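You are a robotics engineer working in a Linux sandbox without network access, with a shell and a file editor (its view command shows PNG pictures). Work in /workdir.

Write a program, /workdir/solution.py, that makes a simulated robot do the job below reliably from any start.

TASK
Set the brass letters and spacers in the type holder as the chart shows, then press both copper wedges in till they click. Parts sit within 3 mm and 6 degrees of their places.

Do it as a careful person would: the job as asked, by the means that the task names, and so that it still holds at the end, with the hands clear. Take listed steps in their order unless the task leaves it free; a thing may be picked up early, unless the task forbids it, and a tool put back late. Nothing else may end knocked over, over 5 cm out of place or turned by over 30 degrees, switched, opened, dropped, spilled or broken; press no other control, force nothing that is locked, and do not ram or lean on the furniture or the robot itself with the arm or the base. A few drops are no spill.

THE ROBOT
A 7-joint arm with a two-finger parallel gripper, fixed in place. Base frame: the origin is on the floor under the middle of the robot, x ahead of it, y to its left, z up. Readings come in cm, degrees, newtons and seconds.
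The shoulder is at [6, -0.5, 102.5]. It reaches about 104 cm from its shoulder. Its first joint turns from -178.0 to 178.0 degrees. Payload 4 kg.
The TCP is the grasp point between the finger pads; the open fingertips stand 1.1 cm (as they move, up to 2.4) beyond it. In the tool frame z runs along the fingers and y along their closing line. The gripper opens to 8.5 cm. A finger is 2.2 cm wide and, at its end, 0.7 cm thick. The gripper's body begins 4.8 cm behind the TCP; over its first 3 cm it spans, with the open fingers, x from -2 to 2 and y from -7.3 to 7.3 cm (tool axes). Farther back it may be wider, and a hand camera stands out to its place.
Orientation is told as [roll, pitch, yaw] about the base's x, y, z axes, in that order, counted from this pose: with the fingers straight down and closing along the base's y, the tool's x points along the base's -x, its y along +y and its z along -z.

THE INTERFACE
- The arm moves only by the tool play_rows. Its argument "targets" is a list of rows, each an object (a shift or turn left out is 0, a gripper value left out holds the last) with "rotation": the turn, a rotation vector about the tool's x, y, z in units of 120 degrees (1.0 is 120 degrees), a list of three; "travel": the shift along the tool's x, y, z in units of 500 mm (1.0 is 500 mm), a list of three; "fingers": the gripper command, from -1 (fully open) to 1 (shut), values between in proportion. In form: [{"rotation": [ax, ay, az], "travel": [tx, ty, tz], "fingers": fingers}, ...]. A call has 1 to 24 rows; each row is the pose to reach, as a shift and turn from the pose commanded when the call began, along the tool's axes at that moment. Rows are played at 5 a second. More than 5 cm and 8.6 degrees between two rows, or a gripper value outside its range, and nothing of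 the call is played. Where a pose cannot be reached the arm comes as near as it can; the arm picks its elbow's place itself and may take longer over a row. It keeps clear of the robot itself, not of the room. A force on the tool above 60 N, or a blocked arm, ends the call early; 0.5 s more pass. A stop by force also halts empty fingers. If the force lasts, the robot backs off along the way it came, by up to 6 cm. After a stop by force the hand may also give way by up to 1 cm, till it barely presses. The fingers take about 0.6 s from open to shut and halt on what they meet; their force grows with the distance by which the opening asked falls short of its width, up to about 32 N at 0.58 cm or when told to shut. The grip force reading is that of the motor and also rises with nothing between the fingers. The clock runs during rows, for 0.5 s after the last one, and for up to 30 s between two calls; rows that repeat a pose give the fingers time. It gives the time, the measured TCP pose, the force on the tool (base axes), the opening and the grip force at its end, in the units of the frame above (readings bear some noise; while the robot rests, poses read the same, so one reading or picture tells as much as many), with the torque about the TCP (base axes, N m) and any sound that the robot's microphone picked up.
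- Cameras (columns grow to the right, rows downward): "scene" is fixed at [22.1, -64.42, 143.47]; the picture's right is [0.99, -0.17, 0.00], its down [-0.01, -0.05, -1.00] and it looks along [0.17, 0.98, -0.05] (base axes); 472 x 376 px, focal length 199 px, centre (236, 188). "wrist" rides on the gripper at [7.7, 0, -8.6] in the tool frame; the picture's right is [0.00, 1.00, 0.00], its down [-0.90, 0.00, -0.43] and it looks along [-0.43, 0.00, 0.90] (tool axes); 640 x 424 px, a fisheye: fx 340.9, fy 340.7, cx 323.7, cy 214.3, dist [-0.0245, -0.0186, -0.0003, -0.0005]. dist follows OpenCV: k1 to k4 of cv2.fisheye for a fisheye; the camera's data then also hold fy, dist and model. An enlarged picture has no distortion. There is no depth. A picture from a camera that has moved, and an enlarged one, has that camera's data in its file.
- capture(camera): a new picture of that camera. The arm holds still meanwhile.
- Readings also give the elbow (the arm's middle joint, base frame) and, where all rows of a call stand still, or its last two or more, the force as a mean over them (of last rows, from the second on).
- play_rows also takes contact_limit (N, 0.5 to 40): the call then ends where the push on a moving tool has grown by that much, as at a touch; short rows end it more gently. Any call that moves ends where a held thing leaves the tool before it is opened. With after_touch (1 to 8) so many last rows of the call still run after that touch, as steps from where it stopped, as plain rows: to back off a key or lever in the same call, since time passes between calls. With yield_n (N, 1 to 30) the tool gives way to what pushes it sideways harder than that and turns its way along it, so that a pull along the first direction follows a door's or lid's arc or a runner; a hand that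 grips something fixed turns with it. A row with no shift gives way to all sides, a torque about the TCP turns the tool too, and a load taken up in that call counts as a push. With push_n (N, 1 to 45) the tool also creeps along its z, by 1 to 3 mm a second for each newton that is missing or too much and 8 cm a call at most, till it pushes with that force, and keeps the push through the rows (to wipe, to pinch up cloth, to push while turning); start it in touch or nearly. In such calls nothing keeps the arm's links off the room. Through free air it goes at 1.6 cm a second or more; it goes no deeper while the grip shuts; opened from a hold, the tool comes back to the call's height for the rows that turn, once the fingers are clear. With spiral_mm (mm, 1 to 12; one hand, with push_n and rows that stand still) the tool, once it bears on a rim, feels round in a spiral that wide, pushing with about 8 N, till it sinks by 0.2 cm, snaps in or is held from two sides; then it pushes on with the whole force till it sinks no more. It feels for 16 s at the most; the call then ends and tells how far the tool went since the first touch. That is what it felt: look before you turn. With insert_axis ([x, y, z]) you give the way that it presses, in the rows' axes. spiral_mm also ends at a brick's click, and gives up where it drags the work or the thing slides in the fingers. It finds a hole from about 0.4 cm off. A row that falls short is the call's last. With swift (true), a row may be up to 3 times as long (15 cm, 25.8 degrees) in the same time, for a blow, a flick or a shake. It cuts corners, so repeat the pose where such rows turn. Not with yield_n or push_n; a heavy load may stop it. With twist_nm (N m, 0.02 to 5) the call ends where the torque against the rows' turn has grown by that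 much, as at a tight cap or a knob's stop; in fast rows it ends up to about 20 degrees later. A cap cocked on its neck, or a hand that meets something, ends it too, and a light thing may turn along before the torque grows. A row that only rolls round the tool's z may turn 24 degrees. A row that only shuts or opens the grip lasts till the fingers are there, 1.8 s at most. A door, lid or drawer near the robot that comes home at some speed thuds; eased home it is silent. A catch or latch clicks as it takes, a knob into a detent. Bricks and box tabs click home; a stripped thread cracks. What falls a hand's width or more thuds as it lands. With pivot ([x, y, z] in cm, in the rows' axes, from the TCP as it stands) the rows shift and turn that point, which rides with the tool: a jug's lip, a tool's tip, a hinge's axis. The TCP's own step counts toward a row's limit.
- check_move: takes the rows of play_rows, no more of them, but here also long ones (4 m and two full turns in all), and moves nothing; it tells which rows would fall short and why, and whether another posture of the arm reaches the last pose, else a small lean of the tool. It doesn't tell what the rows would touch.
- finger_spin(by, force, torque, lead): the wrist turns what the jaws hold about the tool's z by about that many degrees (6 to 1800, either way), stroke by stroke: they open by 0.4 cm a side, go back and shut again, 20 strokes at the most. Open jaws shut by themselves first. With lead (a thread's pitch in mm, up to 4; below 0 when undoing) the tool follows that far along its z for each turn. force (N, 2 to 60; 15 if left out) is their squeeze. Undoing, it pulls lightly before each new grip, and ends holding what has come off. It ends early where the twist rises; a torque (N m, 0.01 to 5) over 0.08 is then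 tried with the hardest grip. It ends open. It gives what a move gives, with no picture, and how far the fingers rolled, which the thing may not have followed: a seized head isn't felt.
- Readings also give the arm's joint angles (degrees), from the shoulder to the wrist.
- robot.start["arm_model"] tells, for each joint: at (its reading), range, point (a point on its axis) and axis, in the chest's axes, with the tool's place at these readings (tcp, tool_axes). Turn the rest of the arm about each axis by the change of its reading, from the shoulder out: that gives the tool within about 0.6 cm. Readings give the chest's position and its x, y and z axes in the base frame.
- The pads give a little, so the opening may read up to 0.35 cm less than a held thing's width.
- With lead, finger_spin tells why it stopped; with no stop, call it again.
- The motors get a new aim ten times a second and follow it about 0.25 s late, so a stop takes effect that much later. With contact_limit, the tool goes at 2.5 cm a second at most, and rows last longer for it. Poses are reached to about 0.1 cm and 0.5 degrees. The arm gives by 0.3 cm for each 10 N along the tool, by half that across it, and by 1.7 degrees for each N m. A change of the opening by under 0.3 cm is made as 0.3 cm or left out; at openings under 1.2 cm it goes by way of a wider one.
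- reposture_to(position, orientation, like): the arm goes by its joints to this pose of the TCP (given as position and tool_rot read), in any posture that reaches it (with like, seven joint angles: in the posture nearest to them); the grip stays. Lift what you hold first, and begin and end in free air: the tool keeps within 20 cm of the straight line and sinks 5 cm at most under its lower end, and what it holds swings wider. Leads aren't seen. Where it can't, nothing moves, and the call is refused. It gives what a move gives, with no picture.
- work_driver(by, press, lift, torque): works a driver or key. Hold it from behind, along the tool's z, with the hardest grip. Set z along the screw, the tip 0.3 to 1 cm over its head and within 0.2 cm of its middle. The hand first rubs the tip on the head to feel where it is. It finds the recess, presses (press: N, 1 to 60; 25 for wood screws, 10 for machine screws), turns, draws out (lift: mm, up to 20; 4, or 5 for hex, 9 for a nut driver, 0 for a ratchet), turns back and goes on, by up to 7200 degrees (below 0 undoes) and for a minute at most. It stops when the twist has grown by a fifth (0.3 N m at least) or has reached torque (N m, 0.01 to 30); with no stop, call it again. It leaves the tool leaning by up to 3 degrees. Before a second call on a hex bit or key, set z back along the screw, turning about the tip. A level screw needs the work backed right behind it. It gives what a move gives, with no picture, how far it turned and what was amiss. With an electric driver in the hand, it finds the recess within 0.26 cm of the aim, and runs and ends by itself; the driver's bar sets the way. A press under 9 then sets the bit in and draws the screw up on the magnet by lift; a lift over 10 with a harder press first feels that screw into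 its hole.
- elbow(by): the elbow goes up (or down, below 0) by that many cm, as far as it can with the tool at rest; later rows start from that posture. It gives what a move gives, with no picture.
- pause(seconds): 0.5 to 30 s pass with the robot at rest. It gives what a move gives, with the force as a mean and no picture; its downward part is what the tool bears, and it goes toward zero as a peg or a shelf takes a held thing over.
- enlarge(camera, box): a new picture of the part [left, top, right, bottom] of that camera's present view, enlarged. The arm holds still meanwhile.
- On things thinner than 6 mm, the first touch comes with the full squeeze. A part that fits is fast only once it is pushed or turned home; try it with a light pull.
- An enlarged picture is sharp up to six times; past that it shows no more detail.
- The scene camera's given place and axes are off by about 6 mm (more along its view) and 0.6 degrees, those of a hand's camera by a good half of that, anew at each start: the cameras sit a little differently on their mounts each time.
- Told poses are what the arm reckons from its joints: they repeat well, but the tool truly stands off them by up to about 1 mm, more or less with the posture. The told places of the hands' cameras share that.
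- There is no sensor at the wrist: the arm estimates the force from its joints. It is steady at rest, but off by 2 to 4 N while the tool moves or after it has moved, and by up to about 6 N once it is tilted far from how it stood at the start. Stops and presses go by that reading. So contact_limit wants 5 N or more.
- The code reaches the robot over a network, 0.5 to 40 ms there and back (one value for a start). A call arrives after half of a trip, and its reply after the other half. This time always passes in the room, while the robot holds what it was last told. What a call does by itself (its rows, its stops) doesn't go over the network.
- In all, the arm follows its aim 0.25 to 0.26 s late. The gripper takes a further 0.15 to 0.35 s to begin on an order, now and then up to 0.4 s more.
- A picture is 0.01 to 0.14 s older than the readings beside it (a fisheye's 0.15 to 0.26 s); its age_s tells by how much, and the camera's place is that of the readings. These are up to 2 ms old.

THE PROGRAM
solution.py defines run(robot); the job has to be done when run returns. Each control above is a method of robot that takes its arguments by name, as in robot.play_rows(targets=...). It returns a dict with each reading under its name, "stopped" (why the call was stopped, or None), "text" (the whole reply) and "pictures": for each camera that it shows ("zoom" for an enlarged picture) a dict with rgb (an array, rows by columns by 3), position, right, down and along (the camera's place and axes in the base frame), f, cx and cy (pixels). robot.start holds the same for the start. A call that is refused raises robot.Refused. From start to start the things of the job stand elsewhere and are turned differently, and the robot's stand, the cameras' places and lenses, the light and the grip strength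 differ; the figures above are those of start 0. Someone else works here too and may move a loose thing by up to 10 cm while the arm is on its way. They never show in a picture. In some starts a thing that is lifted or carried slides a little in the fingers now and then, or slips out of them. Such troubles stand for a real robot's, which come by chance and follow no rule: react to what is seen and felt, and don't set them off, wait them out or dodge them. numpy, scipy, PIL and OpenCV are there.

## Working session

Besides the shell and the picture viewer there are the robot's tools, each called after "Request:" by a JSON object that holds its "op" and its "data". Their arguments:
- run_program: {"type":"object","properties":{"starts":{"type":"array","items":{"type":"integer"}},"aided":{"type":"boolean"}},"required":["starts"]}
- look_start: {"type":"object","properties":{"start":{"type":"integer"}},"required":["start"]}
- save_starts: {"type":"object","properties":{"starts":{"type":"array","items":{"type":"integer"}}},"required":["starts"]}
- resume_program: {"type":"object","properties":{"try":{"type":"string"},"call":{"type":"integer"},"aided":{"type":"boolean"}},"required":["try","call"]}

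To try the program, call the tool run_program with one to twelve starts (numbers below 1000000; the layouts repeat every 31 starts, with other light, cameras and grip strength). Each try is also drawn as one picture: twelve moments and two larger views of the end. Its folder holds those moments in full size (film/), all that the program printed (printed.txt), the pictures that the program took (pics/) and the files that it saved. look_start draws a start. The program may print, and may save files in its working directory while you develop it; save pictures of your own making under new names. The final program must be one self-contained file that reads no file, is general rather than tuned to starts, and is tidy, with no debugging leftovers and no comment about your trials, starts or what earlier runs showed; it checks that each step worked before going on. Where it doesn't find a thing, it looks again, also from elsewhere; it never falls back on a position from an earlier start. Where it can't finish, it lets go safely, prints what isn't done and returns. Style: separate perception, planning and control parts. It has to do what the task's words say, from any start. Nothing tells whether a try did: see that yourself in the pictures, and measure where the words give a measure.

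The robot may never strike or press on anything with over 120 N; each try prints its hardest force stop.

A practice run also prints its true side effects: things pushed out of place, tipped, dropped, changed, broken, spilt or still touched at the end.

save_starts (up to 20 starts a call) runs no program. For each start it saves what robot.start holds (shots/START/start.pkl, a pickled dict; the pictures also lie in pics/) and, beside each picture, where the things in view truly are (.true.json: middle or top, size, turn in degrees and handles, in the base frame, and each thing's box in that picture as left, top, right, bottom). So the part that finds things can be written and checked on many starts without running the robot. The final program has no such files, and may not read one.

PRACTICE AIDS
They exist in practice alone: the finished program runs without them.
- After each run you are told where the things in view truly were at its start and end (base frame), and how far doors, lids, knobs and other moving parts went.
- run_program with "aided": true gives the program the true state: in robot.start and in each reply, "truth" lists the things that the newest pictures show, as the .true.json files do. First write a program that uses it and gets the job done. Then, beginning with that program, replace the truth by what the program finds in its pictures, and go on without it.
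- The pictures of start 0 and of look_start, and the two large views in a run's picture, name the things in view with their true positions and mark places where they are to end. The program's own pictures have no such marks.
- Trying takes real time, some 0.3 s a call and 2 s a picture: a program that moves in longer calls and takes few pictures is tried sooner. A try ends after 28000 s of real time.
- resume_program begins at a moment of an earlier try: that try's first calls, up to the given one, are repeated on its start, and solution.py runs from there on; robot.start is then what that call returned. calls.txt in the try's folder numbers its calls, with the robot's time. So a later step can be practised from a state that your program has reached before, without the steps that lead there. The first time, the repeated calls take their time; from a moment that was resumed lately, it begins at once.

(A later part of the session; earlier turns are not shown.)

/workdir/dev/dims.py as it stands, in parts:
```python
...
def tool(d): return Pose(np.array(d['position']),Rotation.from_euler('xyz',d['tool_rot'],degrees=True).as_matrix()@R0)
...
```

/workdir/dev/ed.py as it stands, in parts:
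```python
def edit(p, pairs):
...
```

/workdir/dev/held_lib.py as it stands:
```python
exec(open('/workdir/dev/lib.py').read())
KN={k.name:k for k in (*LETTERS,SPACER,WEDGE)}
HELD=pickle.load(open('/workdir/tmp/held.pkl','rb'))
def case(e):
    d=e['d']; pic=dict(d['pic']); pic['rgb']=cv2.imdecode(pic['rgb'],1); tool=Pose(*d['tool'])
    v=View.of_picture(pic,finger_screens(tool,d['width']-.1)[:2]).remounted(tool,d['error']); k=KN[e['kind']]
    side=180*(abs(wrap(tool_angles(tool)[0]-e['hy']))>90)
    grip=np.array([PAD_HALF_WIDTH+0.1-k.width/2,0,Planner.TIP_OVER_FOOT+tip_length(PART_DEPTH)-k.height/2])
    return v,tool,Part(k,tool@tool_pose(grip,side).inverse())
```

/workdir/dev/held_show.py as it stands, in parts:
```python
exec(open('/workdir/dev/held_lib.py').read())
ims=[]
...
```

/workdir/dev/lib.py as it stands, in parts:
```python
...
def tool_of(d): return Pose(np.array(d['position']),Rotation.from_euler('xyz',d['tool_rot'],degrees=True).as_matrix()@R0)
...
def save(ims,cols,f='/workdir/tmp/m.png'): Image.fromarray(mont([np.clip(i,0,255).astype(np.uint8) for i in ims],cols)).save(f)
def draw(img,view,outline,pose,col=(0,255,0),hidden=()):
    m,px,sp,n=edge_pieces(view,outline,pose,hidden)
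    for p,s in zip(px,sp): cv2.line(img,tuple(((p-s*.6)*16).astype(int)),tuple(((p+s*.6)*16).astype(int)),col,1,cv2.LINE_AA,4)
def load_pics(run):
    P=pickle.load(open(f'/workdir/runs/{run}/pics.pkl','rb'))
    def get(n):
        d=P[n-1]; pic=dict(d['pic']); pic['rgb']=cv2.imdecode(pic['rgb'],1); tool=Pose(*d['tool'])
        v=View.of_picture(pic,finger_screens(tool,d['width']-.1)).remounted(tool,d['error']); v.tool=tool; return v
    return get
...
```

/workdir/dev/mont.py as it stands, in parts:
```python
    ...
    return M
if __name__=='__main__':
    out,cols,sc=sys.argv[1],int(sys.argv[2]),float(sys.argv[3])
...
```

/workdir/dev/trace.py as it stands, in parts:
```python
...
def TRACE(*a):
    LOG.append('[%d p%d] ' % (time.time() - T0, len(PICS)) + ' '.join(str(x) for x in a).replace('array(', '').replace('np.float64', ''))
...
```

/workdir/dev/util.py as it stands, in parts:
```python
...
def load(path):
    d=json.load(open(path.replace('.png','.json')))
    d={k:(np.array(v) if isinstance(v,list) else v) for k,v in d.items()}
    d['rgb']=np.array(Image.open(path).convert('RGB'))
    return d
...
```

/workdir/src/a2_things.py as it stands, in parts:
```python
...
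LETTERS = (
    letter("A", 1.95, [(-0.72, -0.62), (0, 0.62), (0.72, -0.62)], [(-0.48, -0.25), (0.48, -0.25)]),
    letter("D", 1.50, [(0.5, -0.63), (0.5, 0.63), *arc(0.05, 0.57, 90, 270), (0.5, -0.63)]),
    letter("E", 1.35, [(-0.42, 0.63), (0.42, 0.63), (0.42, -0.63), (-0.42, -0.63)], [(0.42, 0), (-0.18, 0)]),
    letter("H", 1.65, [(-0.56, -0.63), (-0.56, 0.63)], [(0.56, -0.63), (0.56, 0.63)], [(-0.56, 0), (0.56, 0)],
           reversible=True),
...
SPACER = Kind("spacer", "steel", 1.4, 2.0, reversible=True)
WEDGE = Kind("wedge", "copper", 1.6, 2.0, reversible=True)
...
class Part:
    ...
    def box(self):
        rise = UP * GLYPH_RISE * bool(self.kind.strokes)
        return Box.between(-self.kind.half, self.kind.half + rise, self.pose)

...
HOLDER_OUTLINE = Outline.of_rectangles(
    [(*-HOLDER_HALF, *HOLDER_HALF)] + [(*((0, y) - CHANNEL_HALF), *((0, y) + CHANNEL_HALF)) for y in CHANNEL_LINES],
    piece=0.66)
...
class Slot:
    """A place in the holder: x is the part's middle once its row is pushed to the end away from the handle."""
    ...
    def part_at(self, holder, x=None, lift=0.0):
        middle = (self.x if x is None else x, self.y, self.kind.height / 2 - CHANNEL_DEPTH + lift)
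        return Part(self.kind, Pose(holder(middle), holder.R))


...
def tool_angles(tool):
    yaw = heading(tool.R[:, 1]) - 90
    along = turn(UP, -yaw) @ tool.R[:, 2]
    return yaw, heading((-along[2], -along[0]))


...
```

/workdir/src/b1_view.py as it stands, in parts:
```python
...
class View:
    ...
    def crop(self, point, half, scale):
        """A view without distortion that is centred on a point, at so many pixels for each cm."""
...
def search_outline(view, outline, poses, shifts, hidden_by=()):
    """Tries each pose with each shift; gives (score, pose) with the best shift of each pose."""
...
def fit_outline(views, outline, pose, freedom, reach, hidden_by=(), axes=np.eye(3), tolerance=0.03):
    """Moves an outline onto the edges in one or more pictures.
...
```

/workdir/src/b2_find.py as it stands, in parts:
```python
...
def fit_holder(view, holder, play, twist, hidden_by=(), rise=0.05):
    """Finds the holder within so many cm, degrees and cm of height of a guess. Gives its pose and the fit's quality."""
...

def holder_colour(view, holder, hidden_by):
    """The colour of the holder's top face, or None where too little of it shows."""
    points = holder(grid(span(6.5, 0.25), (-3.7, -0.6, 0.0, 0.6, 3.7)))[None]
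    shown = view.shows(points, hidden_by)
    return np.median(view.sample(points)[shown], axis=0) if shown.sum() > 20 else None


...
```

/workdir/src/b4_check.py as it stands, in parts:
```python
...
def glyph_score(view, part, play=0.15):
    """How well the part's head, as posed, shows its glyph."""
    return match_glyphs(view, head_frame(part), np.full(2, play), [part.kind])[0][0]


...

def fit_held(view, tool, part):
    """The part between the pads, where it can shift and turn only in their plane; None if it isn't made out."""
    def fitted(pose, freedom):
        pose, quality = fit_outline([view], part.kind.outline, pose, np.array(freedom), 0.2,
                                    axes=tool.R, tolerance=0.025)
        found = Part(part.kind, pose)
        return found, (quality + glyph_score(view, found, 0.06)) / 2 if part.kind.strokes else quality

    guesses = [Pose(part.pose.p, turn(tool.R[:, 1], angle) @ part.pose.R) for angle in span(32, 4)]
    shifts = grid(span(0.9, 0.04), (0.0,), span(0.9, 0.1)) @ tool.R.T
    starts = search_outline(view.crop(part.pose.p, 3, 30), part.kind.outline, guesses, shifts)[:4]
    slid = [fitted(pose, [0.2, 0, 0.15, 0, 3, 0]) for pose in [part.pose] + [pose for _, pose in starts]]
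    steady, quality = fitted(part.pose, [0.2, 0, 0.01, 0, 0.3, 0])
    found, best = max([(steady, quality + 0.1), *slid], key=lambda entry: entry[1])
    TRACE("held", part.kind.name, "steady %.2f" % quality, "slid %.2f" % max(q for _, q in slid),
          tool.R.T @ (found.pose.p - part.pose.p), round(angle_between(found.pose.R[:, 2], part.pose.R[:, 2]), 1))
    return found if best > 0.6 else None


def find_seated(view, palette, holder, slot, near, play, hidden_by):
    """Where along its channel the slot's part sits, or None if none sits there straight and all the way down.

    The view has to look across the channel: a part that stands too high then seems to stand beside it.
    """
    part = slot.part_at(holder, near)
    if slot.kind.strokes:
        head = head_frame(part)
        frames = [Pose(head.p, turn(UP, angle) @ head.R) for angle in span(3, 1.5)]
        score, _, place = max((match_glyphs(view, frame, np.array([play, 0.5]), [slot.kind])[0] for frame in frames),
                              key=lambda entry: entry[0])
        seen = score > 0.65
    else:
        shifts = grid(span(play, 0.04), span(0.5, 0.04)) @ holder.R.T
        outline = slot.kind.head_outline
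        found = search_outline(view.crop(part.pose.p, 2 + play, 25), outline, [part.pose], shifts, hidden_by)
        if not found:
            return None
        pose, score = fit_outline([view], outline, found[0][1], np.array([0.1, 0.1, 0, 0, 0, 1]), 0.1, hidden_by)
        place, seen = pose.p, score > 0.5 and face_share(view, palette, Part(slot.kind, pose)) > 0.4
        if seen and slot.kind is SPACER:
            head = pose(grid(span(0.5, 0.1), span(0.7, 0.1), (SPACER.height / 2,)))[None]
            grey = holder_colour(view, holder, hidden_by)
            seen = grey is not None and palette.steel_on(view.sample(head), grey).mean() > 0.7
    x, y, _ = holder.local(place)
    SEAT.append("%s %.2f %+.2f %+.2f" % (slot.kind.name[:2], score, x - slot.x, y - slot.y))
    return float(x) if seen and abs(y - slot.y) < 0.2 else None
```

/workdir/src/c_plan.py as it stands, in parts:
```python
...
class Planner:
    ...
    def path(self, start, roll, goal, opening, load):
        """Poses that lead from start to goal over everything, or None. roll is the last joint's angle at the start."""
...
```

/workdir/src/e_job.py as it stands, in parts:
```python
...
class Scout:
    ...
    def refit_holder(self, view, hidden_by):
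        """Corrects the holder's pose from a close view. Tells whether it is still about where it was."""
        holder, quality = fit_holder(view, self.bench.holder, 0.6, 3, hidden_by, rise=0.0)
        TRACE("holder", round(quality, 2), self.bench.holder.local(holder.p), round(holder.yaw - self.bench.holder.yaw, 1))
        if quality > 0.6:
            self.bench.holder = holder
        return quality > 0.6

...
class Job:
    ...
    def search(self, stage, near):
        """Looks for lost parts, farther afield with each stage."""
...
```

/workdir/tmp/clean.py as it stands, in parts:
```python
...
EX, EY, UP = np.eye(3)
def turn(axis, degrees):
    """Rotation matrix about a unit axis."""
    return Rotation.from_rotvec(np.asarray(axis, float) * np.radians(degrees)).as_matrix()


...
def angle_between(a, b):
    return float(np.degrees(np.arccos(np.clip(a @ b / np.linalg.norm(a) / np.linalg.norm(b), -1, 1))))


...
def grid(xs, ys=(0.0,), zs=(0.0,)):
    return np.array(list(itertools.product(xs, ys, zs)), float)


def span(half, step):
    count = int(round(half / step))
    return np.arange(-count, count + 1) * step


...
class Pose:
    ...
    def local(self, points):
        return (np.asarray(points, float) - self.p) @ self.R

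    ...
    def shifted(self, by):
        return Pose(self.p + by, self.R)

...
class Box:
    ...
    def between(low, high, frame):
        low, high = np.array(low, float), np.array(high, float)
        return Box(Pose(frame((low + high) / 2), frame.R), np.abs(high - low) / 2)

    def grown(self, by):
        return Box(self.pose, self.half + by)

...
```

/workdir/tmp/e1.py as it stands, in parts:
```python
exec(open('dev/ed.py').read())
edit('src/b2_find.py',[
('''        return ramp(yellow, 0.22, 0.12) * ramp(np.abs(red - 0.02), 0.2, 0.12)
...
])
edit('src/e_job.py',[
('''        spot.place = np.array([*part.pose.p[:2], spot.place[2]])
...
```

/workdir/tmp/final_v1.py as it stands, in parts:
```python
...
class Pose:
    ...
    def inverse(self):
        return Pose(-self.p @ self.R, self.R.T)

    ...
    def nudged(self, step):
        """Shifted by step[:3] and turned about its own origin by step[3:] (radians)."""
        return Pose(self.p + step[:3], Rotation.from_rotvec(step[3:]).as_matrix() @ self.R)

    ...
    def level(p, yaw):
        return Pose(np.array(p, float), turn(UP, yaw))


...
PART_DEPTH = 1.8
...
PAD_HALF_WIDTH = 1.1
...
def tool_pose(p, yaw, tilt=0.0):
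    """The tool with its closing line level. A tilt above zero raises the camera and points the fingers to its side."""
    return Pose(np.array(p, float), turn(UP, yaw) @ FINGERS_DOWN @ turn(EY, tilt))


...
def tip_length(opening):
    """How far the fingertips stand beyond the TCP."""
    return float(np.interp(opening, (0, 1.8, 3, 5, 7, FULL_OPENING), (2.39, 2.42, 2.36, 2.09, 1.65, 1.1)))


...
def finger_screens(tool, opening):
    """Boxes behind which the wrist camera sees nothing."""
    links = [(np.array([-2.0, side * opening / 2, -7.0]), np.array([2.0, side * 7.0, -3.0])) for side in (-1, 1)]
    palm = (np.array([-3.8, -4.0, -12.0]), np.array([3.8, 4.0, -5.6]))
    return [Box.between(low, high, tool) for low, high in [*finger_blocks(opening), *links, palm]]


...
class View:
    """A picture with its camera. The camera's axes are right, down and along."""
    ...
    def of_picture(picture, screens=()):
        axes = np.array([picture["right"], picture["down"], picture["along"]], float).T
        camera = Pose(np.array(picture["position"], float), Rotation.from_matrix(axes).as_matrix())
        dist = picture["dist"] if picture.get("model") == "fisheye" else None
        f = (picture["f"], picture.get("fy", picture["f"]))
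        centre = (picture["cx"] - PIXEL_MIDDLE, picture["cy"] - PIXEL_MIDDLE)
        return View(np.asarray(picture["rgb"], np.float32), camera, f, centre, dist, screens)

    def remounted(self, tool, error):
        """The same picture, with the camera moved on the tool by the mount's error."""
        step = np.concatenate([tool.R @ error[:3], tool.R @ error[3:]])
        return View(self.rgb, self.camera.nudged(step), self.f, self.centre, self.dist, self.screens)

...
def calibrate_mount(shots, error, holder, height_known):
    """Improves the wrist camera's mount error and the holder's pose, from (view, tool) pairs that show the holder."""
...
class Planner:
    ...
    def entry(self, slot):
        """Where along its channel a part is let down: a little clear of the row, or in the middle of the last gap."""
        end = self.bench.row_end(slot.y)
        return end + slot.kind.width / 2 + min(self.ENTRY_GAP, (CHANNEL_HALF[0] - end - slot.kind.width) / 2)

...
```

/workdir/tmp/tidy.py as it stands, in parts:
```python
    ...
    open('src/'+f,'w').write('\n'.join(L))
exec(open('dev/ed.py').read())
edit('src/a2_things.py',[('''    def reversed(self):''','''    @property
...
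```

View /workdir/tmp/m.png

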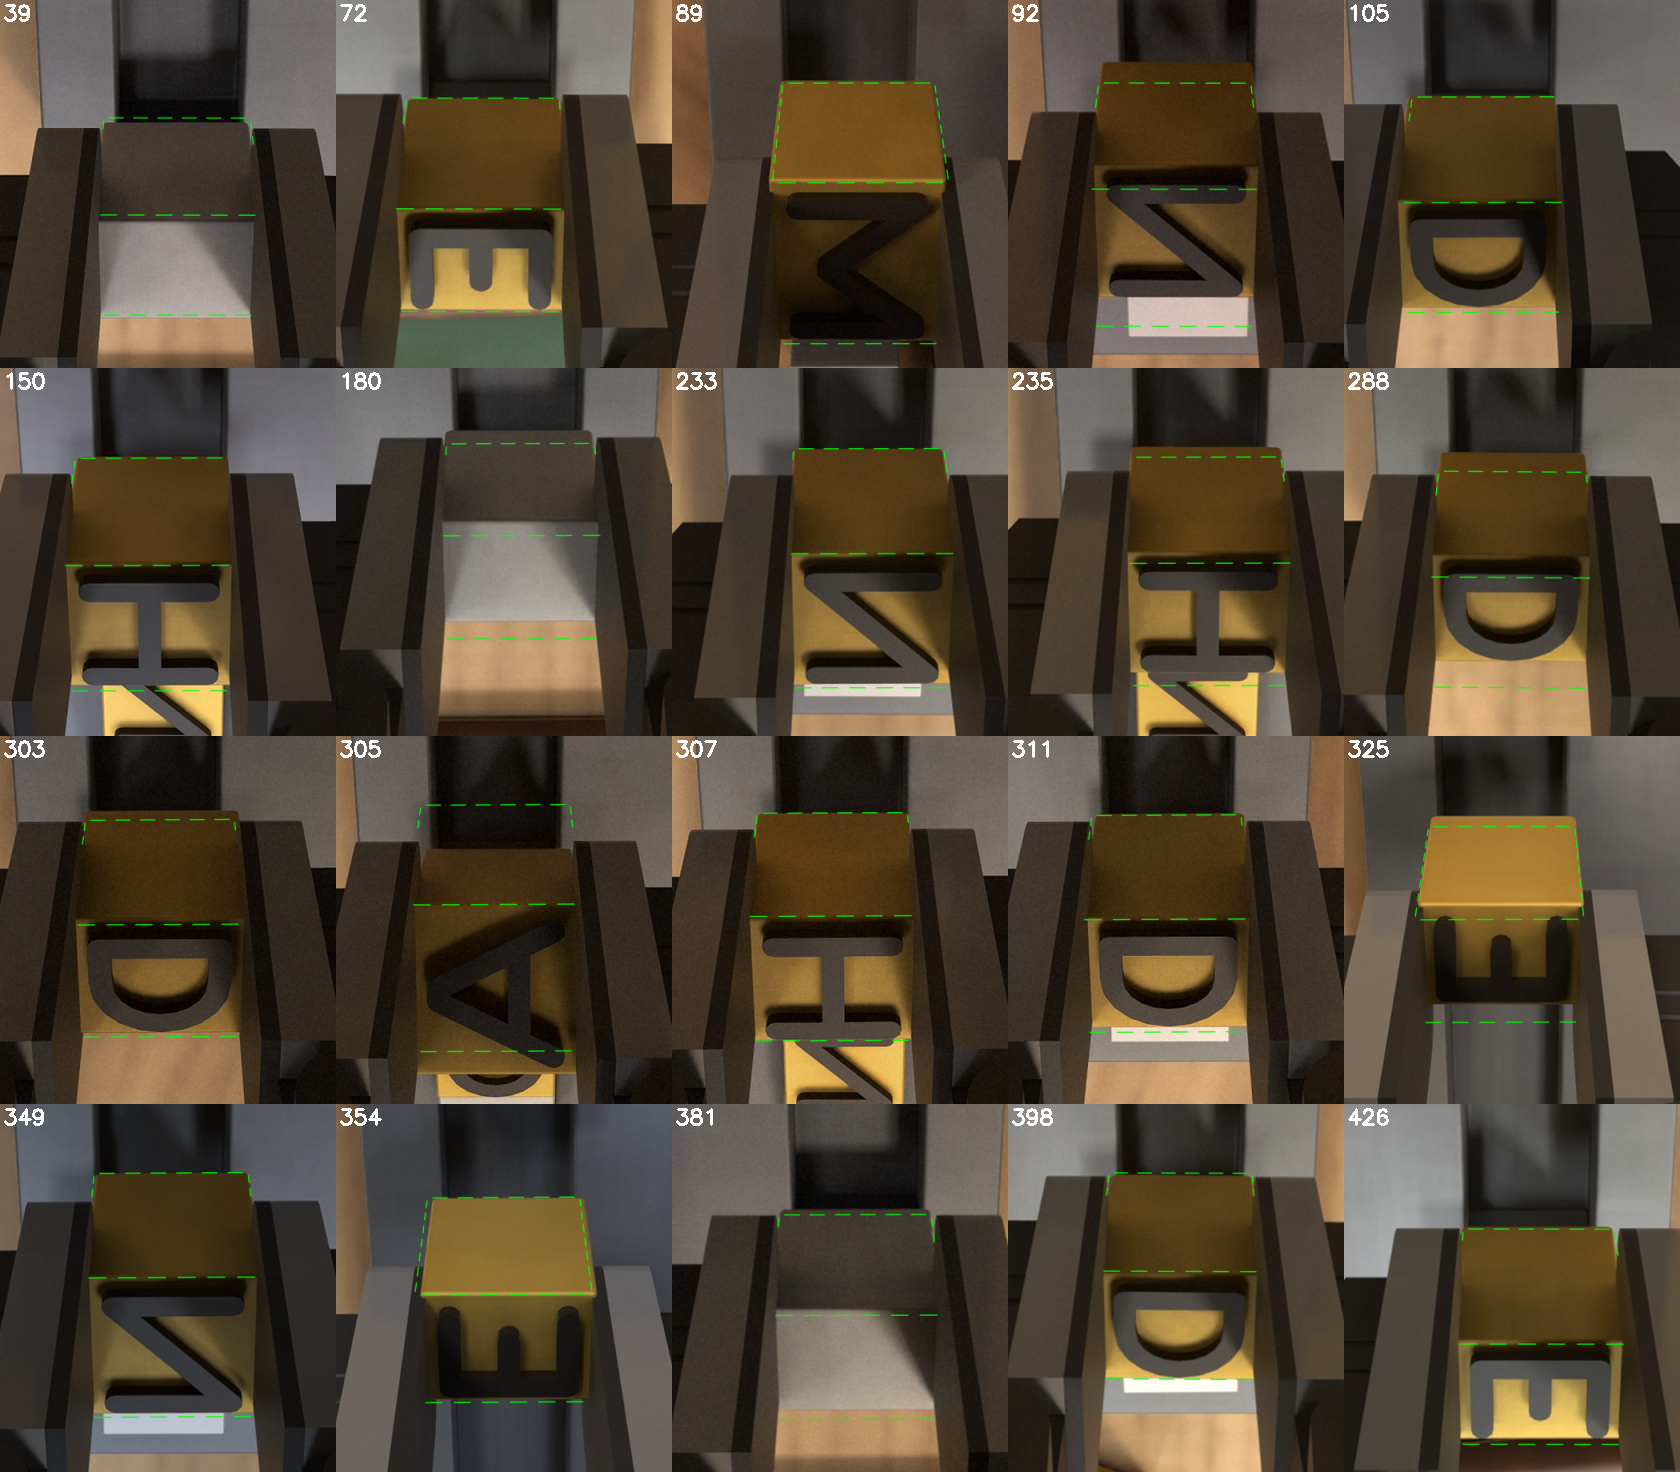

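```bash
cd /workdir && nproc && cat > dev/held_test.py <<'E'
exec(open('/workdir/dev/held_lib.py').read())
from multiprocessing import Pool
def both(view, tool, part):
    axes = turn(UP, tool_angles(tool)[0])
    def fitted(pose, freedom):
        pose, quality = fit_outline([view], part.kind.outline, pose, np.array(freedom), 0.12, axes=axes, tolerance=0.025)
        found = Part(part.kind, pose)
        return found, quality, glyph_score(view, found, 0.06) if part.kind.strokes else quality
    guesses = [Pose(part.pose.p, turn(tool.R[:, 1], angle) @ part.pose.R) for angle in span(32, 4)]
    shifts = grid(span(0.9, 0.04), (0.0,), span(0.9, 0.1)) @ tool.R.T
    starts = search_outline(view.crop(part.pose.p, 3, 30), part.kind.outline, guesses, shifts)[:4]
    slid = [fitted(pose, [0.2, 0, 0.15, 0, 3, 0]) for _, pose in starts]
    sunk = [fitted(part.pose.shifted(UP * -by), [0.06, 0, 0.06, 0, 0.7, 0]) for by in np.arange(0, 0.9, 0.15)]
    f=lambda L:[(*(axes.T@(p.pose.p-part.pose.p))[[0,2]],angle_between(p.pose.R[:,2],part.pose.R[:,2]),q,g) for p,q,g in L]
    return f(sunk),f(slid)
def one(i): return both(*case(HELD[i]))
if __name__=='__main__':
    cv2.setNumThreads(1)
    pickle.dump(Pool(4).map(one,range(len(HELD))),open('tmp/held_res.pkl','wb'))
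E
export OMP_NUM_THREADS=1 OPENBLAS_NUM_THREADS=1; time python3 dev/held_test.py; python3 - <<'E'
import pickle,numpy as np
np.set_printoptions(suppress=True,precision=2,linewidth=170)
R=pickle.load(open('/workdir/tmp/held_res.pkl','rb')); H=pickle.load(open('/workdir/tmp/held.pkl','rb'))
A=np.array([max(a,key=lambda r:(r[3]+r[4])/2+0.1*r[1]) for a,b in R]); B=np.array([max(b,key=lambda r:r[3]+r[4]) for a,b in R])
qa=A[:,3:].mean(1); qb=B[:,3:].mean(1)
print(np.percentile(A,[0,1,5,50,95,99,100],axis=0)); print(np.percentile(qb-qa,[50,90,95,99,100]))
for i in np.argsort(qa-qb)[:14]: print(i,H[i]['kind'],A[i],B[i],round(qb[i]-qa[i],2))
for i in (39,92,180,235,288,303,325,381): print(i,H[i]['kind'],A[i],B[i],round(qb[i]-qa[i],2))
E
```

```text
2
[[-0.08 -0.46  0.    0.38  0.42]
 [-0.05 -0.31  0.01  0.49  0.63]
 [-0.02 -0.16  0.03  0.71  0.67]
 [ 0.04 -0.05  0.27  0.84  0.75]
 [ 0.09  0.03  0.57  0.9   0.9 ]
 [ 0.1   0.05  0.68  0.92  0.92]
 [ 0.1   0.06  0.76  0.93  0.93]]
[0.02 0.06 0.08 0.21 0.48]
352 spacer [-0.02 -0.01  0.06  0.42  0.42] [0.12 0.03 0.61 0.9  0.9 ] 0.48
271 wedge [ 0.02 -0.44  0.19  0.5   0.5 ] [ 0.21 -0.09  0.83  0.94  0.94] 0.44
211 D [ 0.01 -0.29  0.01  0.38  0.73] [ 0.28 -0.18  1.1   0.86  0.73] 0.24
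64 M [ 0.02 -0.13  0.06  0.48  0.75] [ 0.26 -0.14  5.06  0.91  0.78] 0.23
356 A [ 0.02 -0.14  0.03  0.41  0.73] [ 0.23 -0.12  0.55  0.86  0.73] 0.22
341 D [ 0.01 -0.29  0.02  0.49  0.72] [ 0.55 -0.51  9.35  0.86  0.7 ] 0.18
305 A [0.01 0.   0.1  0.59 0.68] [ 0.44  0.02 15.    0.87  0.73] 0.17
152 spacer [0.02 0.01 0.22 0.78 0.78] [ 0.13 -0.17  0.95  0.91  0.91] 0.14
218 D [0.05 0.01 0.11 0.67 0.71] [ 0.26 -0.29  1.23  0.85  0.76] 0.12
303 D [-0.02 -0.03  0.25  0.65  0.71] [ 0.06 -0.2   9.42  0.89  0.69] 0.11
164 H [-0.   -0.15  0.14  0.63  0.74] [ 0.2  -0.11  1.4   0.85  0.74] 0.11
202 wedge [0.04 0.02 0.42 0.83 0.83] [ 0.11 -0.1   1.25  0.93  0.93] 0.1
354 E [ 0.06 -0.13  0.2   0.65  0.72] [ 0.29 -0.49  1.73  0.81  0.77] 0.1
39 spacer [0.04 0.03 0.37 0.8  0.8 ] [0.82 0.9  6.78 0.9  0.9 ] 0.1
39 spacer [0.04 0.03 0.37 0.8  0.8 ] [0.82 0.9  6.78 0.9  0.9 ] 0.1
92 N [-0.01 -0.46  0.53  0.79  0.73] [ 0.   -0.48  1.24  0.86  0.72] 0.03
180 spacer [-0.   -0.3   0.57  0.84  0.84] [0.89 0.35 0.88 0.85 0.85] 0.01
235 H [-0.03 -0.17  0.35  0.82  0.68] [ 0.22 -0.5   8.94  0.83  0.71] 0.02
288 D [ 0.   -0.44  0.56  0.78  0.74] [ 0.14 -0.63  3.33  0.82  0.75] 0.03
303 D [-0.02 -0.03  0.25  0.65  0.71] [ 0.06 -0.2   9.42  0.89  0.69] 0.11
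325 E [ 0.06 -0.42  0.19  0.86  0.71] [ 0.16 -0.59  1.16  0.84  0.74] 0.0
381 spacer [ 0.07 -0.23  0.36  0.84  0.84] [ 0.79  0.88 23.08  0.85  0.85] 0.01
real	0m29.481s
user	0m55.734s
sys	0m2.163s
```

```bash
cd /workdir && sed -i 's/np.array(freedom), 0.12, axes/np.array(freedom), 0.2, axes/; s/\[0.06, 0, 0.06, 0, 0.7, 0\]/[0.2, 0, 0.03, 0, 0.5, 0]/' dev/held_test.py && export OMP_NUM_THREADS=1 OPENBLAS_NUM_THREADS=1; python3 dev/held_test.py; python3 - <<'E'
import pickle,numpy as np
np.set_printoptions(suppress=True,precision=2,linewidth=170)
R=pickle.load(open('/workdir/tmp/held_res.pkl','rb')); H=pickle.load(open('/workdir/tmp/held.pkl','rb'))
sc=lambda r:(r[3]+r[4])/2-min(0.15,0.3*abs(r[0])+0.1*abs(r[1])+0.01*r[2])
A=np.array([max(a,key=sc) for a,b in R]); B=np.array([max(b,key=sc) for a,b in R]); C=np.array([max(a+b,key=sc) for a,b in R])
qa=np.array([sc(a) for a in A]); qb=np.array([sc(b) for b in B])
print(np.percentile(C,[0,1,5,50,95,99,100],axis=0)); print(np.percentile(qb-qa,[50,90,95,99,100]), np.sort(np.maximum(qa,qb))[:5])
for i in np.argsort(-(np.abs(C[:,0])+C[:,2]/20+np.abs(C[:,1])/2))[:16]: print(i,H[i]['kind'],A[i],B[i],round(qb[i]-qa[i],2))
E
```

```text
[[-0.17 -0.48  0.    0.69  0.63]
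 [-0.06 -0.3   0.01  0.72  0.64]
 [-0.02 -0.21  0.04  0.75  0.68]
 [ 0.05 -0.07  0.26  0.86  0.76]
 [ 0.14  0.    1.32  0.91  0.91]
 [ 0.19  0.04  1.59  0.93  0.92]
 [ 0.44  0.11 15.    0.93  0.93]]
[-0.    0.04  0.06  0.11  0.15] [0.64 0.65 0.65 0.67 0.67]
305 A [0.01 0.   0.07 0.61 0.68] [ 0.44  0.02 15.    0.87  0.73] 0.01
218 D [ 0.17 -0.15  0.21  0.75  0.74] [ 0.24 -0.26  1.27  0.84  0.75] 0.01
392 N [0.09 0.   0.01 0.6  0.69] [ 0.24 -0.24  0.86  0.77  0.72] 0.02
406 D [ 0.03 -0.15  0.14  0.67  0.73] [ 0.13 -0.3   1.41  0.81  0.74] 0.02
204 D [ 0.05 -0.15  0.06  0.72  0.67] [ 0.14 -0.28  1.51  0.87  0.71] 0.05
303 D [ 0.07 -0.15  0.09  0.66  0.71] [-0.17  0.11  2.34  0.86  0.69] 0.04
376 D [ 0.01 -0.15  0.26  0.77  0.71] [ 0.11 -0.32  1.28  0.86  0.74] 0.0
211 D [0.17 0.   0.22 0.72 0.68] [ 0.24 -0.12  0.79  0.84  0.71] 0.04
354 E [ 0.17 -0.3   0.28  0.72  0.75] [ 0.29 -0.48  1.73  0.81  0.77] -0.01
15 D [ 0.15 -0.14  0.24  0.75  0.75] [ 0.17 -0.16  1.28  0.86  0.75] 0.04
246 D [ 0.07 -0.15  0.15  0.66  0.74] [ 0.13 -0.23  1.33  0.83  0.75] 0.06
120 N [0.04 0.   0.3  0.69 0.67] [ 0.15 -0.19  1.26  0.89  0.71] 0.06
80 D [0.03 0.   0.18 0.69 0.7 ] [ 0.16 -0.19  1.15  0.84  0.72] 0.02
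92 N [-0.02 -0.45  0.11  0.71  0.73] [ 0.   -0.48  1.28  0.87  0.72] 0.06
87 D [ 0.06 -0.3   0.09  0.68  0.73] [ 0.07 -0.32  1.43  0.86  0.74] 0.07
83 H [ 0.06 -0.15  0.19  0.73  0.81] [ 0.11 -0.23  1.36  0.87  0.8 ] 0.03
```

```bash
cd /workdir && python3 - <<'E'
s=open('src/b4_check.py').read()
a=s.index('def fit_held('); b=s.index('def find_seated(')
s=s[:a]+'''def fit_held(view, tool, part):
    """The part between the pads, where it can shift and turn only in their plane; None if it isn't made out.

    One picture leaves the depth unsure, so a fit counts for more if the part has hardly slid, or has only sunk.
    """
    axes = turn(UP, tool_angles(tool)[0])

    def fitted(pose, freedom):
        pose, quality = fit_outline([view], part.kind.outline, pose, np.array(freedom), 0.2, axes=axes, tolerance=0.025)
        found = Part(part.kind, pose)
        if part.kind.strokes:
            quality = (quality + glyph_score(view, found, 0.06)) / 2
        ahead, _, down = np.abs((pose.p - part.pose.p) @ axes)
        tipped = np.degrees(Rotation.from_matrix(pose.R @ part.pose.R.T).magnitude())
        return found, quality - min(0.3 * ahead + 0.1 * down + 0.01 * tipped, 0.14)

    guesses = [Pose(part.pose.p, turn(tool.R[:, 1], angle) @ part.pose.R) for angle in span(32, 4)]
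    shifts = grid(span(0.9, 0.04), (0.0,), span(0.9, 0.1)) @ tool.R.T
    starts = search_outline(view.crop(part.pose.p, 3, 30), part.kind.outline, guesses, shifts)[:4]
    slid = [fitted(pose, [0.2, 0, 0.15, 0, 3, 0]) for _, pose in starts]
    sunk = [fitted(part.pose.shifted(UP * -depth), [0.2, 0, 0.03, 0, 0.5, 0]) for depth in np.arange(0, 0.9, 0.15)]
    found, merit = max(sunk + slid, key=lambda entry: entry[1])
    TRACE("held", part.kind.name, "merit %.2f" % merit,
          tool.R.T @ (found.pose.p - part.pose.p), round(angle_between(found.pose.R[:, 2], part.pose.R[:, 2]), 1))
    return found if merit > 0.48 else None


'''+s[b:]
open('src/b4_check.py','w').write(s)
E
cat > dev/held_test2.py <<'E'
exec(open('/workdir/dev/held_lib.py').read())
import json
new=fit_held
s=open('/workdir/tmp/final_v1.py').read(); exec(s[s.index('def fit_held('):s.index('def find_seated(')]); old=fit_held
def dev(f,v,tool,part,ref=None):
    p=f(v,tool,part); ref=ref or part
    return np.full(3,np.nan) if p is None else np.array([*(tool.R.T@(p.pose.p-ref.pose.p))[[0,2]],angle_between(p.pose.R[:,2],ref.pose.R[:,2])])
if sys.argv[1]=='19':
    st=pickle.load(open('shots/19/start.pkl','rb')); mount=tool_of(st).inverse()@View.of_picture(st['pictures']['wrist']).camera
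    def load(n):
        f='runs/025_start19/pics/%03d_zoom'%n; p=json.load(open(f+'.json')); p['rgb']=np.array(Image.open(f+'.png').convert('RGB'))
        tool=View.of_picture(p).camera@mount.inverse(); return p,tool
    N=sorted(int(f.split('/')[-1][:3]) for f in glob.glob('runs/025_start19/pics/*zoom.png'))[:7]
    shots=[(View.of_picture(p,finger_screens(t,8.4)),t) for p,t in map(load,N)]
    H=Pose.level((34.1,30.2,90.5),-44); H=Pose(H([-4.25,0,0]),H.R)
    err,H=calibrate_mount(shots,np.zeros(6),H,True); print(err,H.p)
    for n in (147,181,206):
        p,tool=load(n); v=View.of_picture(p,finger_screens(tool,1.7)[:2]).remounted(tool,err); k=KN['D']
        grip=np.array([PAD_HALF_WIDTH+0.1-k.width/2,0,Planner.TIP_OVER_FOOT+tip_length(PART_DEPTH)-k.height/2])
        part=Part(k,tool@tool_pose(grip,180).inverse()); print(n,dev(old,v,tool,part),dev(new,v,tool,part))
else:
    rng=np.random.default_rng(0); out=[]
    for e in HELD[::4]:
        v,tool,part=case(e); ref=new(v,tool,part); row=[]
        for dx,dz,an in ((0,.6,0),(.2,.3,5),(.4,.3,18)):
            exp=Part(part.kind,ref.pose.nudged(np.array([*(tool.R@(dx*rng.choice([-1,1]),0,-dz)),*(tool.R[:,1]*np.radians(an)*rng.choice([-1,1]))])))
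            row.append([np.abs(dev(f,v,tool,exp,ref)) for f in (old,new)])
        out.append(row)
    out=np.array(out)
    for c in range(3):
        for f in range(2): print(c,'old new'.split()[f],*np.nanpercentile(out[:,c,f],[50,90,100],axis=0),np.isnan(out[:,c,f,0]).sum())
E
export OMP_NUM_THREADS=1 OPENBLAS_NUM_THREADS=1; python3 dev/held_test2.py 19 & python3 dev/held_test2.py syn; wait
```

```text
[-0.34  0.24 -0.01 -0.01  0.   -0.  ] [31.07 33.13 90.5 ]
147 [ 0.05 -0.    0.06] [-0.03  0.13  0.79]
181 [-0.07  0.52  1.63] [-0.02  0.45  0.22]
206 [0.1  0.   0.05] [0.01 0.15 0.27]
0 old [0.03 0.04 0.35] [0.26 0.32 8.14] [ 0.82  0.98 22.35] 1
0 new [0.   0.   0.06] [0.02 0.04 0.38] [0.13 0.17 1.26] 0
1 old [0.04 0.07 0.39] [0.29 0.35 8.09] [ 0.9   0.64 10.17] 0
1 new [0.06 0.09 0.58] [0.23 0.3  5.16] [ 0.9   0.64 10.18] 0
2 old [0.04 0.06 0.33] [ 0.44  0.5  11.7 ] [ 1.19  1.27 50.93] 0
2 new [0.05 0.07 0.33] [ 0.44  0.5  17.99] [ 1.19  1.27 50.93] 0
```

```bash
cd /workdir && sed -n 112,132p runs/025_start19/calls.txt | tr '\n' ';' | sed 's/ s play_rows//g'; echo; cat > dev/h19.py <<'E'
exec(open('/workdir/dev/held_lib.py').read())
import json
st=pickle.load(open('shots/19/start.pkl','rb')); mount=tool_of(st).inverse()@View.of_picture(st['pictures']['wrist']).camera
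def load(n):
    f='runs/025_start19/pics/%03d_zoom'%n; p=json.load(open(f+'.json')); p['rgb']=np.array(Image.open(f+'.png').convert('RGB'))
    tool=View.of_picture(p).camera@mount.inverse(); return p,tool
N=sorted(int(f.split('/')[-1][:3]) for f in glob.glob('runs/025_start19/pics/*zoom.png'))[:7]
shots=[(View.of_picture(p,finger_screens(t,8.4)),t) for p,t in map(load,N)]
H=Pose.level((34.1,30.2,90.5),-44); H=Pose(H([-4.25,0,0]),H.R)
err,H=calibrate_mount(shots,np.zeros(6),H,True); ims=[]
for n,k in ((119,SPACER),(146,KN['D']),(180,KN['D']),(205,KN['D'])):
    p,tool=load(n); v=View.of_picture(p,finger_screens(tool,1.7)).remounted(tool,err)
    grip=np.array([PAD_HALF_WIDTH+0.1-k.width/2,0,Planner.TIP_OVER_FOOT+tip_length(PART_DEPTH)-k.height/2])
    part=Part(k,tool@tool_pose(grip,180).inverse()); hid=[part.box.grown(.2)]+[Slot(SPACER,-5.01,2.1525).part_at(H).box]*(n>120)
    for off in (0,.03,-.03,.06,-.06):
        h,q=fit_holder(v,H.shifted(H.R@(off,off/2,0)),0.6,3,hid,rise=0.0); print(n,H.local(h.p),round(h.yaw-H.yaw,1),round(q,2),H.local(part.pose.p))
    im=np.ascontiguousarray(v.rgb.astype(np.uint8)); draw(im,v,HOLDER_OUTLINE,H,hidden=hid); draw(im,v,HOLDER_OUTLINE,h,(255,0,0),hid); ims.append(im)
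save(ims,2)
E
python3 dev/h19.py; cat runs/02[0-4]_start*/log.txt | grep "\] holder" | python3 -c "
import sys,re,numpy as np
A=np.array([[float(x) for x in re.findall(r'-?\d+\.?\d*',l.split('holder')[1])] for l in sys.stdin]); A=A[A[:,0]>.6]
print(len(A)); print(A[np.abs(A[:,1:3]).max(1)>.22])"
```

```text
112 174.5;113 175.6;114 179.6;115 179.7 s enlarge;116 183.6;117 183.6 s enlarge;118 185.9;119 187.8;120 190.0;121 195.5;122 197.8;123 197.9 s enlarge;124 198.0 s enlarge;125 199.2;126 200.1;127 201.1;128 202.0;129 204.4;130 205.3;131 205.4 s enlarge;132 211.0;
119 [-0.02  0.03  0.  ] -0.1 0.87 [-4.45  2.12  3.56]
119 [-0.02  0.03  0.  ] -0.1 0.87 [-4.45  2.12  3.56]
119 [-0.02  0.03  0.  ] -0.1 0.87 [-4.45  2.12  3.56]
119 [-0.02  0.03  0.  ] -0.1 0.87 [-4.45  2.12  3.56]
119 [-0.02  0.03  0.  ] -0.1 0.87 [-4.45  2.12  3.56]
146 [-0.05  0.04  0.  ] -0.1 0.87 [-3.02  2.12  3.62]
146 [-0.06  0.04  0.  ] -0.0 0.87 [-3.02  2.12  3.62]
146 [-0.05  0.04  0.  ] -0.1 0.87 [-3.02  2.12  3.62]
146 [-0.06  0.04  0.  ] -0.0 0.87 [-3.02  2.12  3.62]
146 [-0.05  0.04  0.  ] -0.1 0.87 [-3.02  2.12  3.62]
180 [-0.04  0.04  0.  ] -0.1 0.87 [-3.01  2.08  3.69]
180 [-0.03  0.04  0.  ] -0.1 0.87 [-3.01  2.08  3.69]
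180 [-0.04  0.04  0.  ] -0.1 0.87 [-3.01  2.08  3.69]
180 [-0.03  0.04  0.  ] -0.1 0.87 [-3.01  2.08  3.69]
180 [-0.04  0.04  0.  ] -0.1 0.87 [-3.01  2.08  3.69]
205 [-0.04  0.01  0.  ] -0.1 0.86 [-2.98  2.11  3.73]
205 [-0.04  0.01  0.  ] -0.1 0.86 [-2.98  2.11  3.73]
205 [-0.04  0.01  0.  ] -0.1 0.86 [-2.98  2.11  3.73]
205 [-0.04  0.01  0.  ] -0.1 0.86 [-2.98  2.11  3.73]
205 [-0.04  0.01  0.  ] -0.1 0.86 [-2.98  2.11  3.73]
1246
[[ 0.86 -0.42  0.04  0.    0.  ]
 [ 0.83  0.37 -0.04  0.   -0.2 ]
 [ 0.85  0.45  0.01  0.   -0.  ]
 [ 0.8  -0.42 -0.    0.    0.  ]
 [ 0.82  0.38  0.02  0.   -0.  ]
 [ 0.82 -0.37 -0.04  0.   -0.  ]
 [ 0.81 -0.28  0.02  0.    0.1 ]
 [ 0.87  0.26 -0.01  0.   -0.1 ]
 [ 0.84  0.28  0.02  0.   -0.  ]
 [ 0.81 -0.28 -0.02  0.   -0.  ]
 [ 0.81 -0.32  0.03  0.    0.  ]
 [ 0.88  0.33 -0.03  0.   -0.  ]
 [ 0.86 -0.23  0.07  0.   -0.  ]
 [ 0.86 -0.28 -0.    0.   -0.  ]
 [ 0.88  0.28 -0.01  0.    0.  ]
 [ 0.83  0.48  0.02  0.    0.  ]
 [ 0.81 -0.47 -0.04  0.   -0.  ]
 [ 0.79 -0.23 -0.03  0.   -0.1 ]
 [ 0.84  0.23 -0.01  0.    0.1 ]]
```

View /workdir/tmp/m.png

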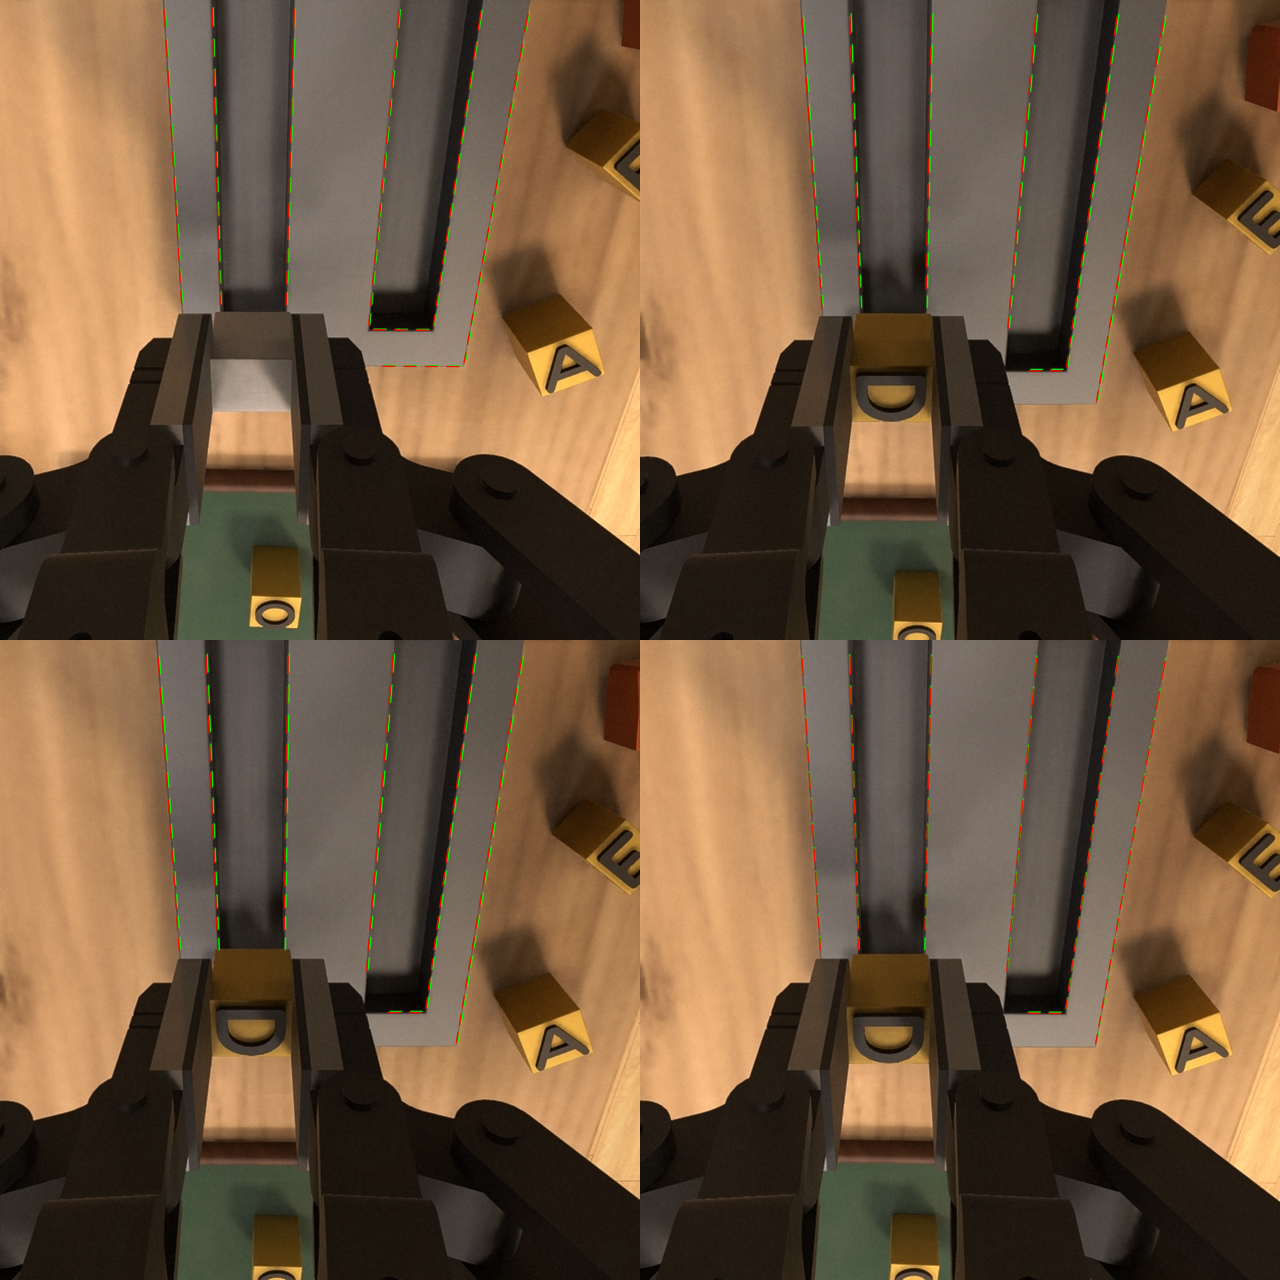

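```bash
cd /workdir && python3 - <<'E'
exec(open('dev/ed.py').read())
edit('src/b2_find.py',[('''def holder_colour(''','''def track_holder(view, holder, hidden_by):
    """The holder again, with the fit's quality. Few edges tell its place along the channels, so a move has to be plain."""
    steady, quality = fit_outline([view], HOLDER_OUTLINE, holder, np.array([0.1, 0.3, 0, 0, 0, 2]), 0.2,
                                  hidden_by, axes=holder.R)
    moved, better = fit_holder(view, holder, 0.6, 3, hidden_by, rise=0.0)
    return (moved, better) if better > quality + 0.04 else (steady, quality)


def holder_colour('''),
('''"""The holder again, with the fit's quality. Few edges tell its place along the channels, so a move has to be plain."""''',
 '''"""The holder again, with the fit's quality. Few edges fix it along the channels, so a move has to be plain."""''')])
edit('src/e_job.py',[('fit_holder(view, self.bench.holder, 0.6, 3, hidden_by, rise=0.0)','track_holder(view, self.bench.holder, hidden_by)')])
E
cat > dev/holder_test.py <<'E'
exec(open('/workdir/dev/lib.py').read())
import os
from multiprocessing import Pool
KN={k.name[:2]:k for k in (*LETTERS,SPACER,WEDGE)}
rows=[]
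for names,y in ((['sp','D','N','A','H','sp','we'],2.1525),(['sp','E','D','A','M','sp','we'],-2.1525)):
    e=-5.715; rows.append([])
    for n in names: rows[-1].append(Slot(KN[n],e+KN[n].width/2,y)); e+=KN[n].width
order=rows[0][:-1]+rows[1][:-1]+[rows[0][-1],rows[1][-1]]
def one(r):
    run=r[5:]; get=load_pics(run); L=open(r+'/log.txt').read().split('\n'); H=None; k=0; out=[]
    for i,l in enumerate(L):
        if '] cal ' in l:
            n=[float(x) for x in re.findall(r'-?\d+\.?\d*(?:e-?\d+)?',l.split('] cal')[1])]; H=Pose.level(n[6:9],n[9])
        if '] in ' in l and float(l.split()[-1])<.55: k+=1
        if '] holder' in l and any('] chart' in m for m in L[:i]):
            if float(l.split()[3])<.6: break
            v=get(int(re.search(r'p(\d+)',l).group(1))); hid=[s.part_at(H).box for s in order[:k]]
            if '] held' in L[i+1]: hid.append(Box.between((-1.3,-1.1,1.1),(1.3,1.1,3.85),v.tool))
            a,qa=fit_holder(v,H,.6,3,hid,rise=0.); b,qb=track_holder(v,H,hid)
            out.append((*H.local(a.p)[:2],qa,*H.local(b.p)[:2],qb,abs(H.local(a.p)[1]-H.local(b.p)[1]),abs(a.yaw-b.yaw))); H=b
    if not out: return run
    A=np.abs(np.array(out)); return '%s n%d old x %.2f y %.2f q %.2f | new x %.2f y %.2f q %.2f | dy %.3f dyaw %.2f'%(run,len(A),A[:,0].max(),A[:,1].max(),A[:,2].min(),A[:,3].max(),A[:,4].max(),A[:,5].min(),A[:,6].max(),A[:,7].max())
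if __name__=='__main__':
    cv2.setNumThreads(1)
    print('\n'.join(Pool(2).map(one,[r for r in sorted(glob.glob('runs/02[24]_start*')) if os.path.exists(r+'/pics.pkl')])))
E
export OMP_NUM_THREADS=1 OPENBLAS_NUM_THREADS=1; time python3 dev/holder_test.py
```

```text
022_start124
022_start125 n32 old x 0.06 y 0.04 q 0.82 | new x 0.05 y 0.04 q 0.82 | dy 0.001 dyaw 0.02
022_start126
022_start127 n35 old x 0.09 y 0.07 q 0.74 | new x 0.08 y 0.07 q 0.74 | dy 0.000 dyaw 0.01
022_start128 n32 old x 0.05 y 0.03 q 0.83 | new x 0.05 y 0.03 q 0.83 | dy 0.001 dyaw 0.01
022_start129 n34 old x 0.14 y 0.09 q 0.76 | new x 0.07 y 0.09 q 0.76 | dy 0.002 dyaw 0.02
022_start130 n32 old x 0.08 y 0.05 q 0.78 | new x 0.08 y 0.05 q 0.78 | dy 0.001 dyaw 0.02
022_start131
022_start132 n32 old x 0.10 y 0.07 q 0.65 | new x 0.10 y 0.07 q 0.65 | dy 0.005 dyaw 0.04
022_start133
022_start134 n32 old x 0.53 y 0.08 q 0.76 | new x 0.04 y 0.08 q 0.75 | dy 0.001 dyaw 0.01
022_start135 n32 old x 0.64 y 0.06 q 0.78 | new x 0.15 y 0.06 q 0.77 | dy 0.001 dyaw 0.04
024_start12 n32 old x 0.05 y 0.06 q 0.82 | new x 0.05 y 0.06 q 0.82 | dy 0.005 dyaw 0.05
024_start13 n32 old x 0.07 y 0.05 q 0.81 | new x 0.07 y 0.05 q 0.81 | dy 0.001 dyaw 0.01
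024_start14 n35 old x 0.08 y 0.07 q 0.75 | new x 0.08 y 0.07 q 0.75 | dy 0.000 dyaw 0.02
024_start15 n34 old x 0.09 y 0.06 q 0.77 | new x 0.09 y 0.06 q 0.77 | dy 0.003 dyaw 0.04
024_start16 n32 old x 0.47 y 0.05 q 0.70 | new x 0.07 y 0.05 q 0.70 | dy 0.000 dyaw 0.02
024_start17 n34 old x 0.30 y 0.04 q 0.78 | new x 0.14 y 0.04 q 0.78 | dy 0.000 dyaw 0.01
real	0m44.659s
user	1m16.002s
sys	0m1.920s
```

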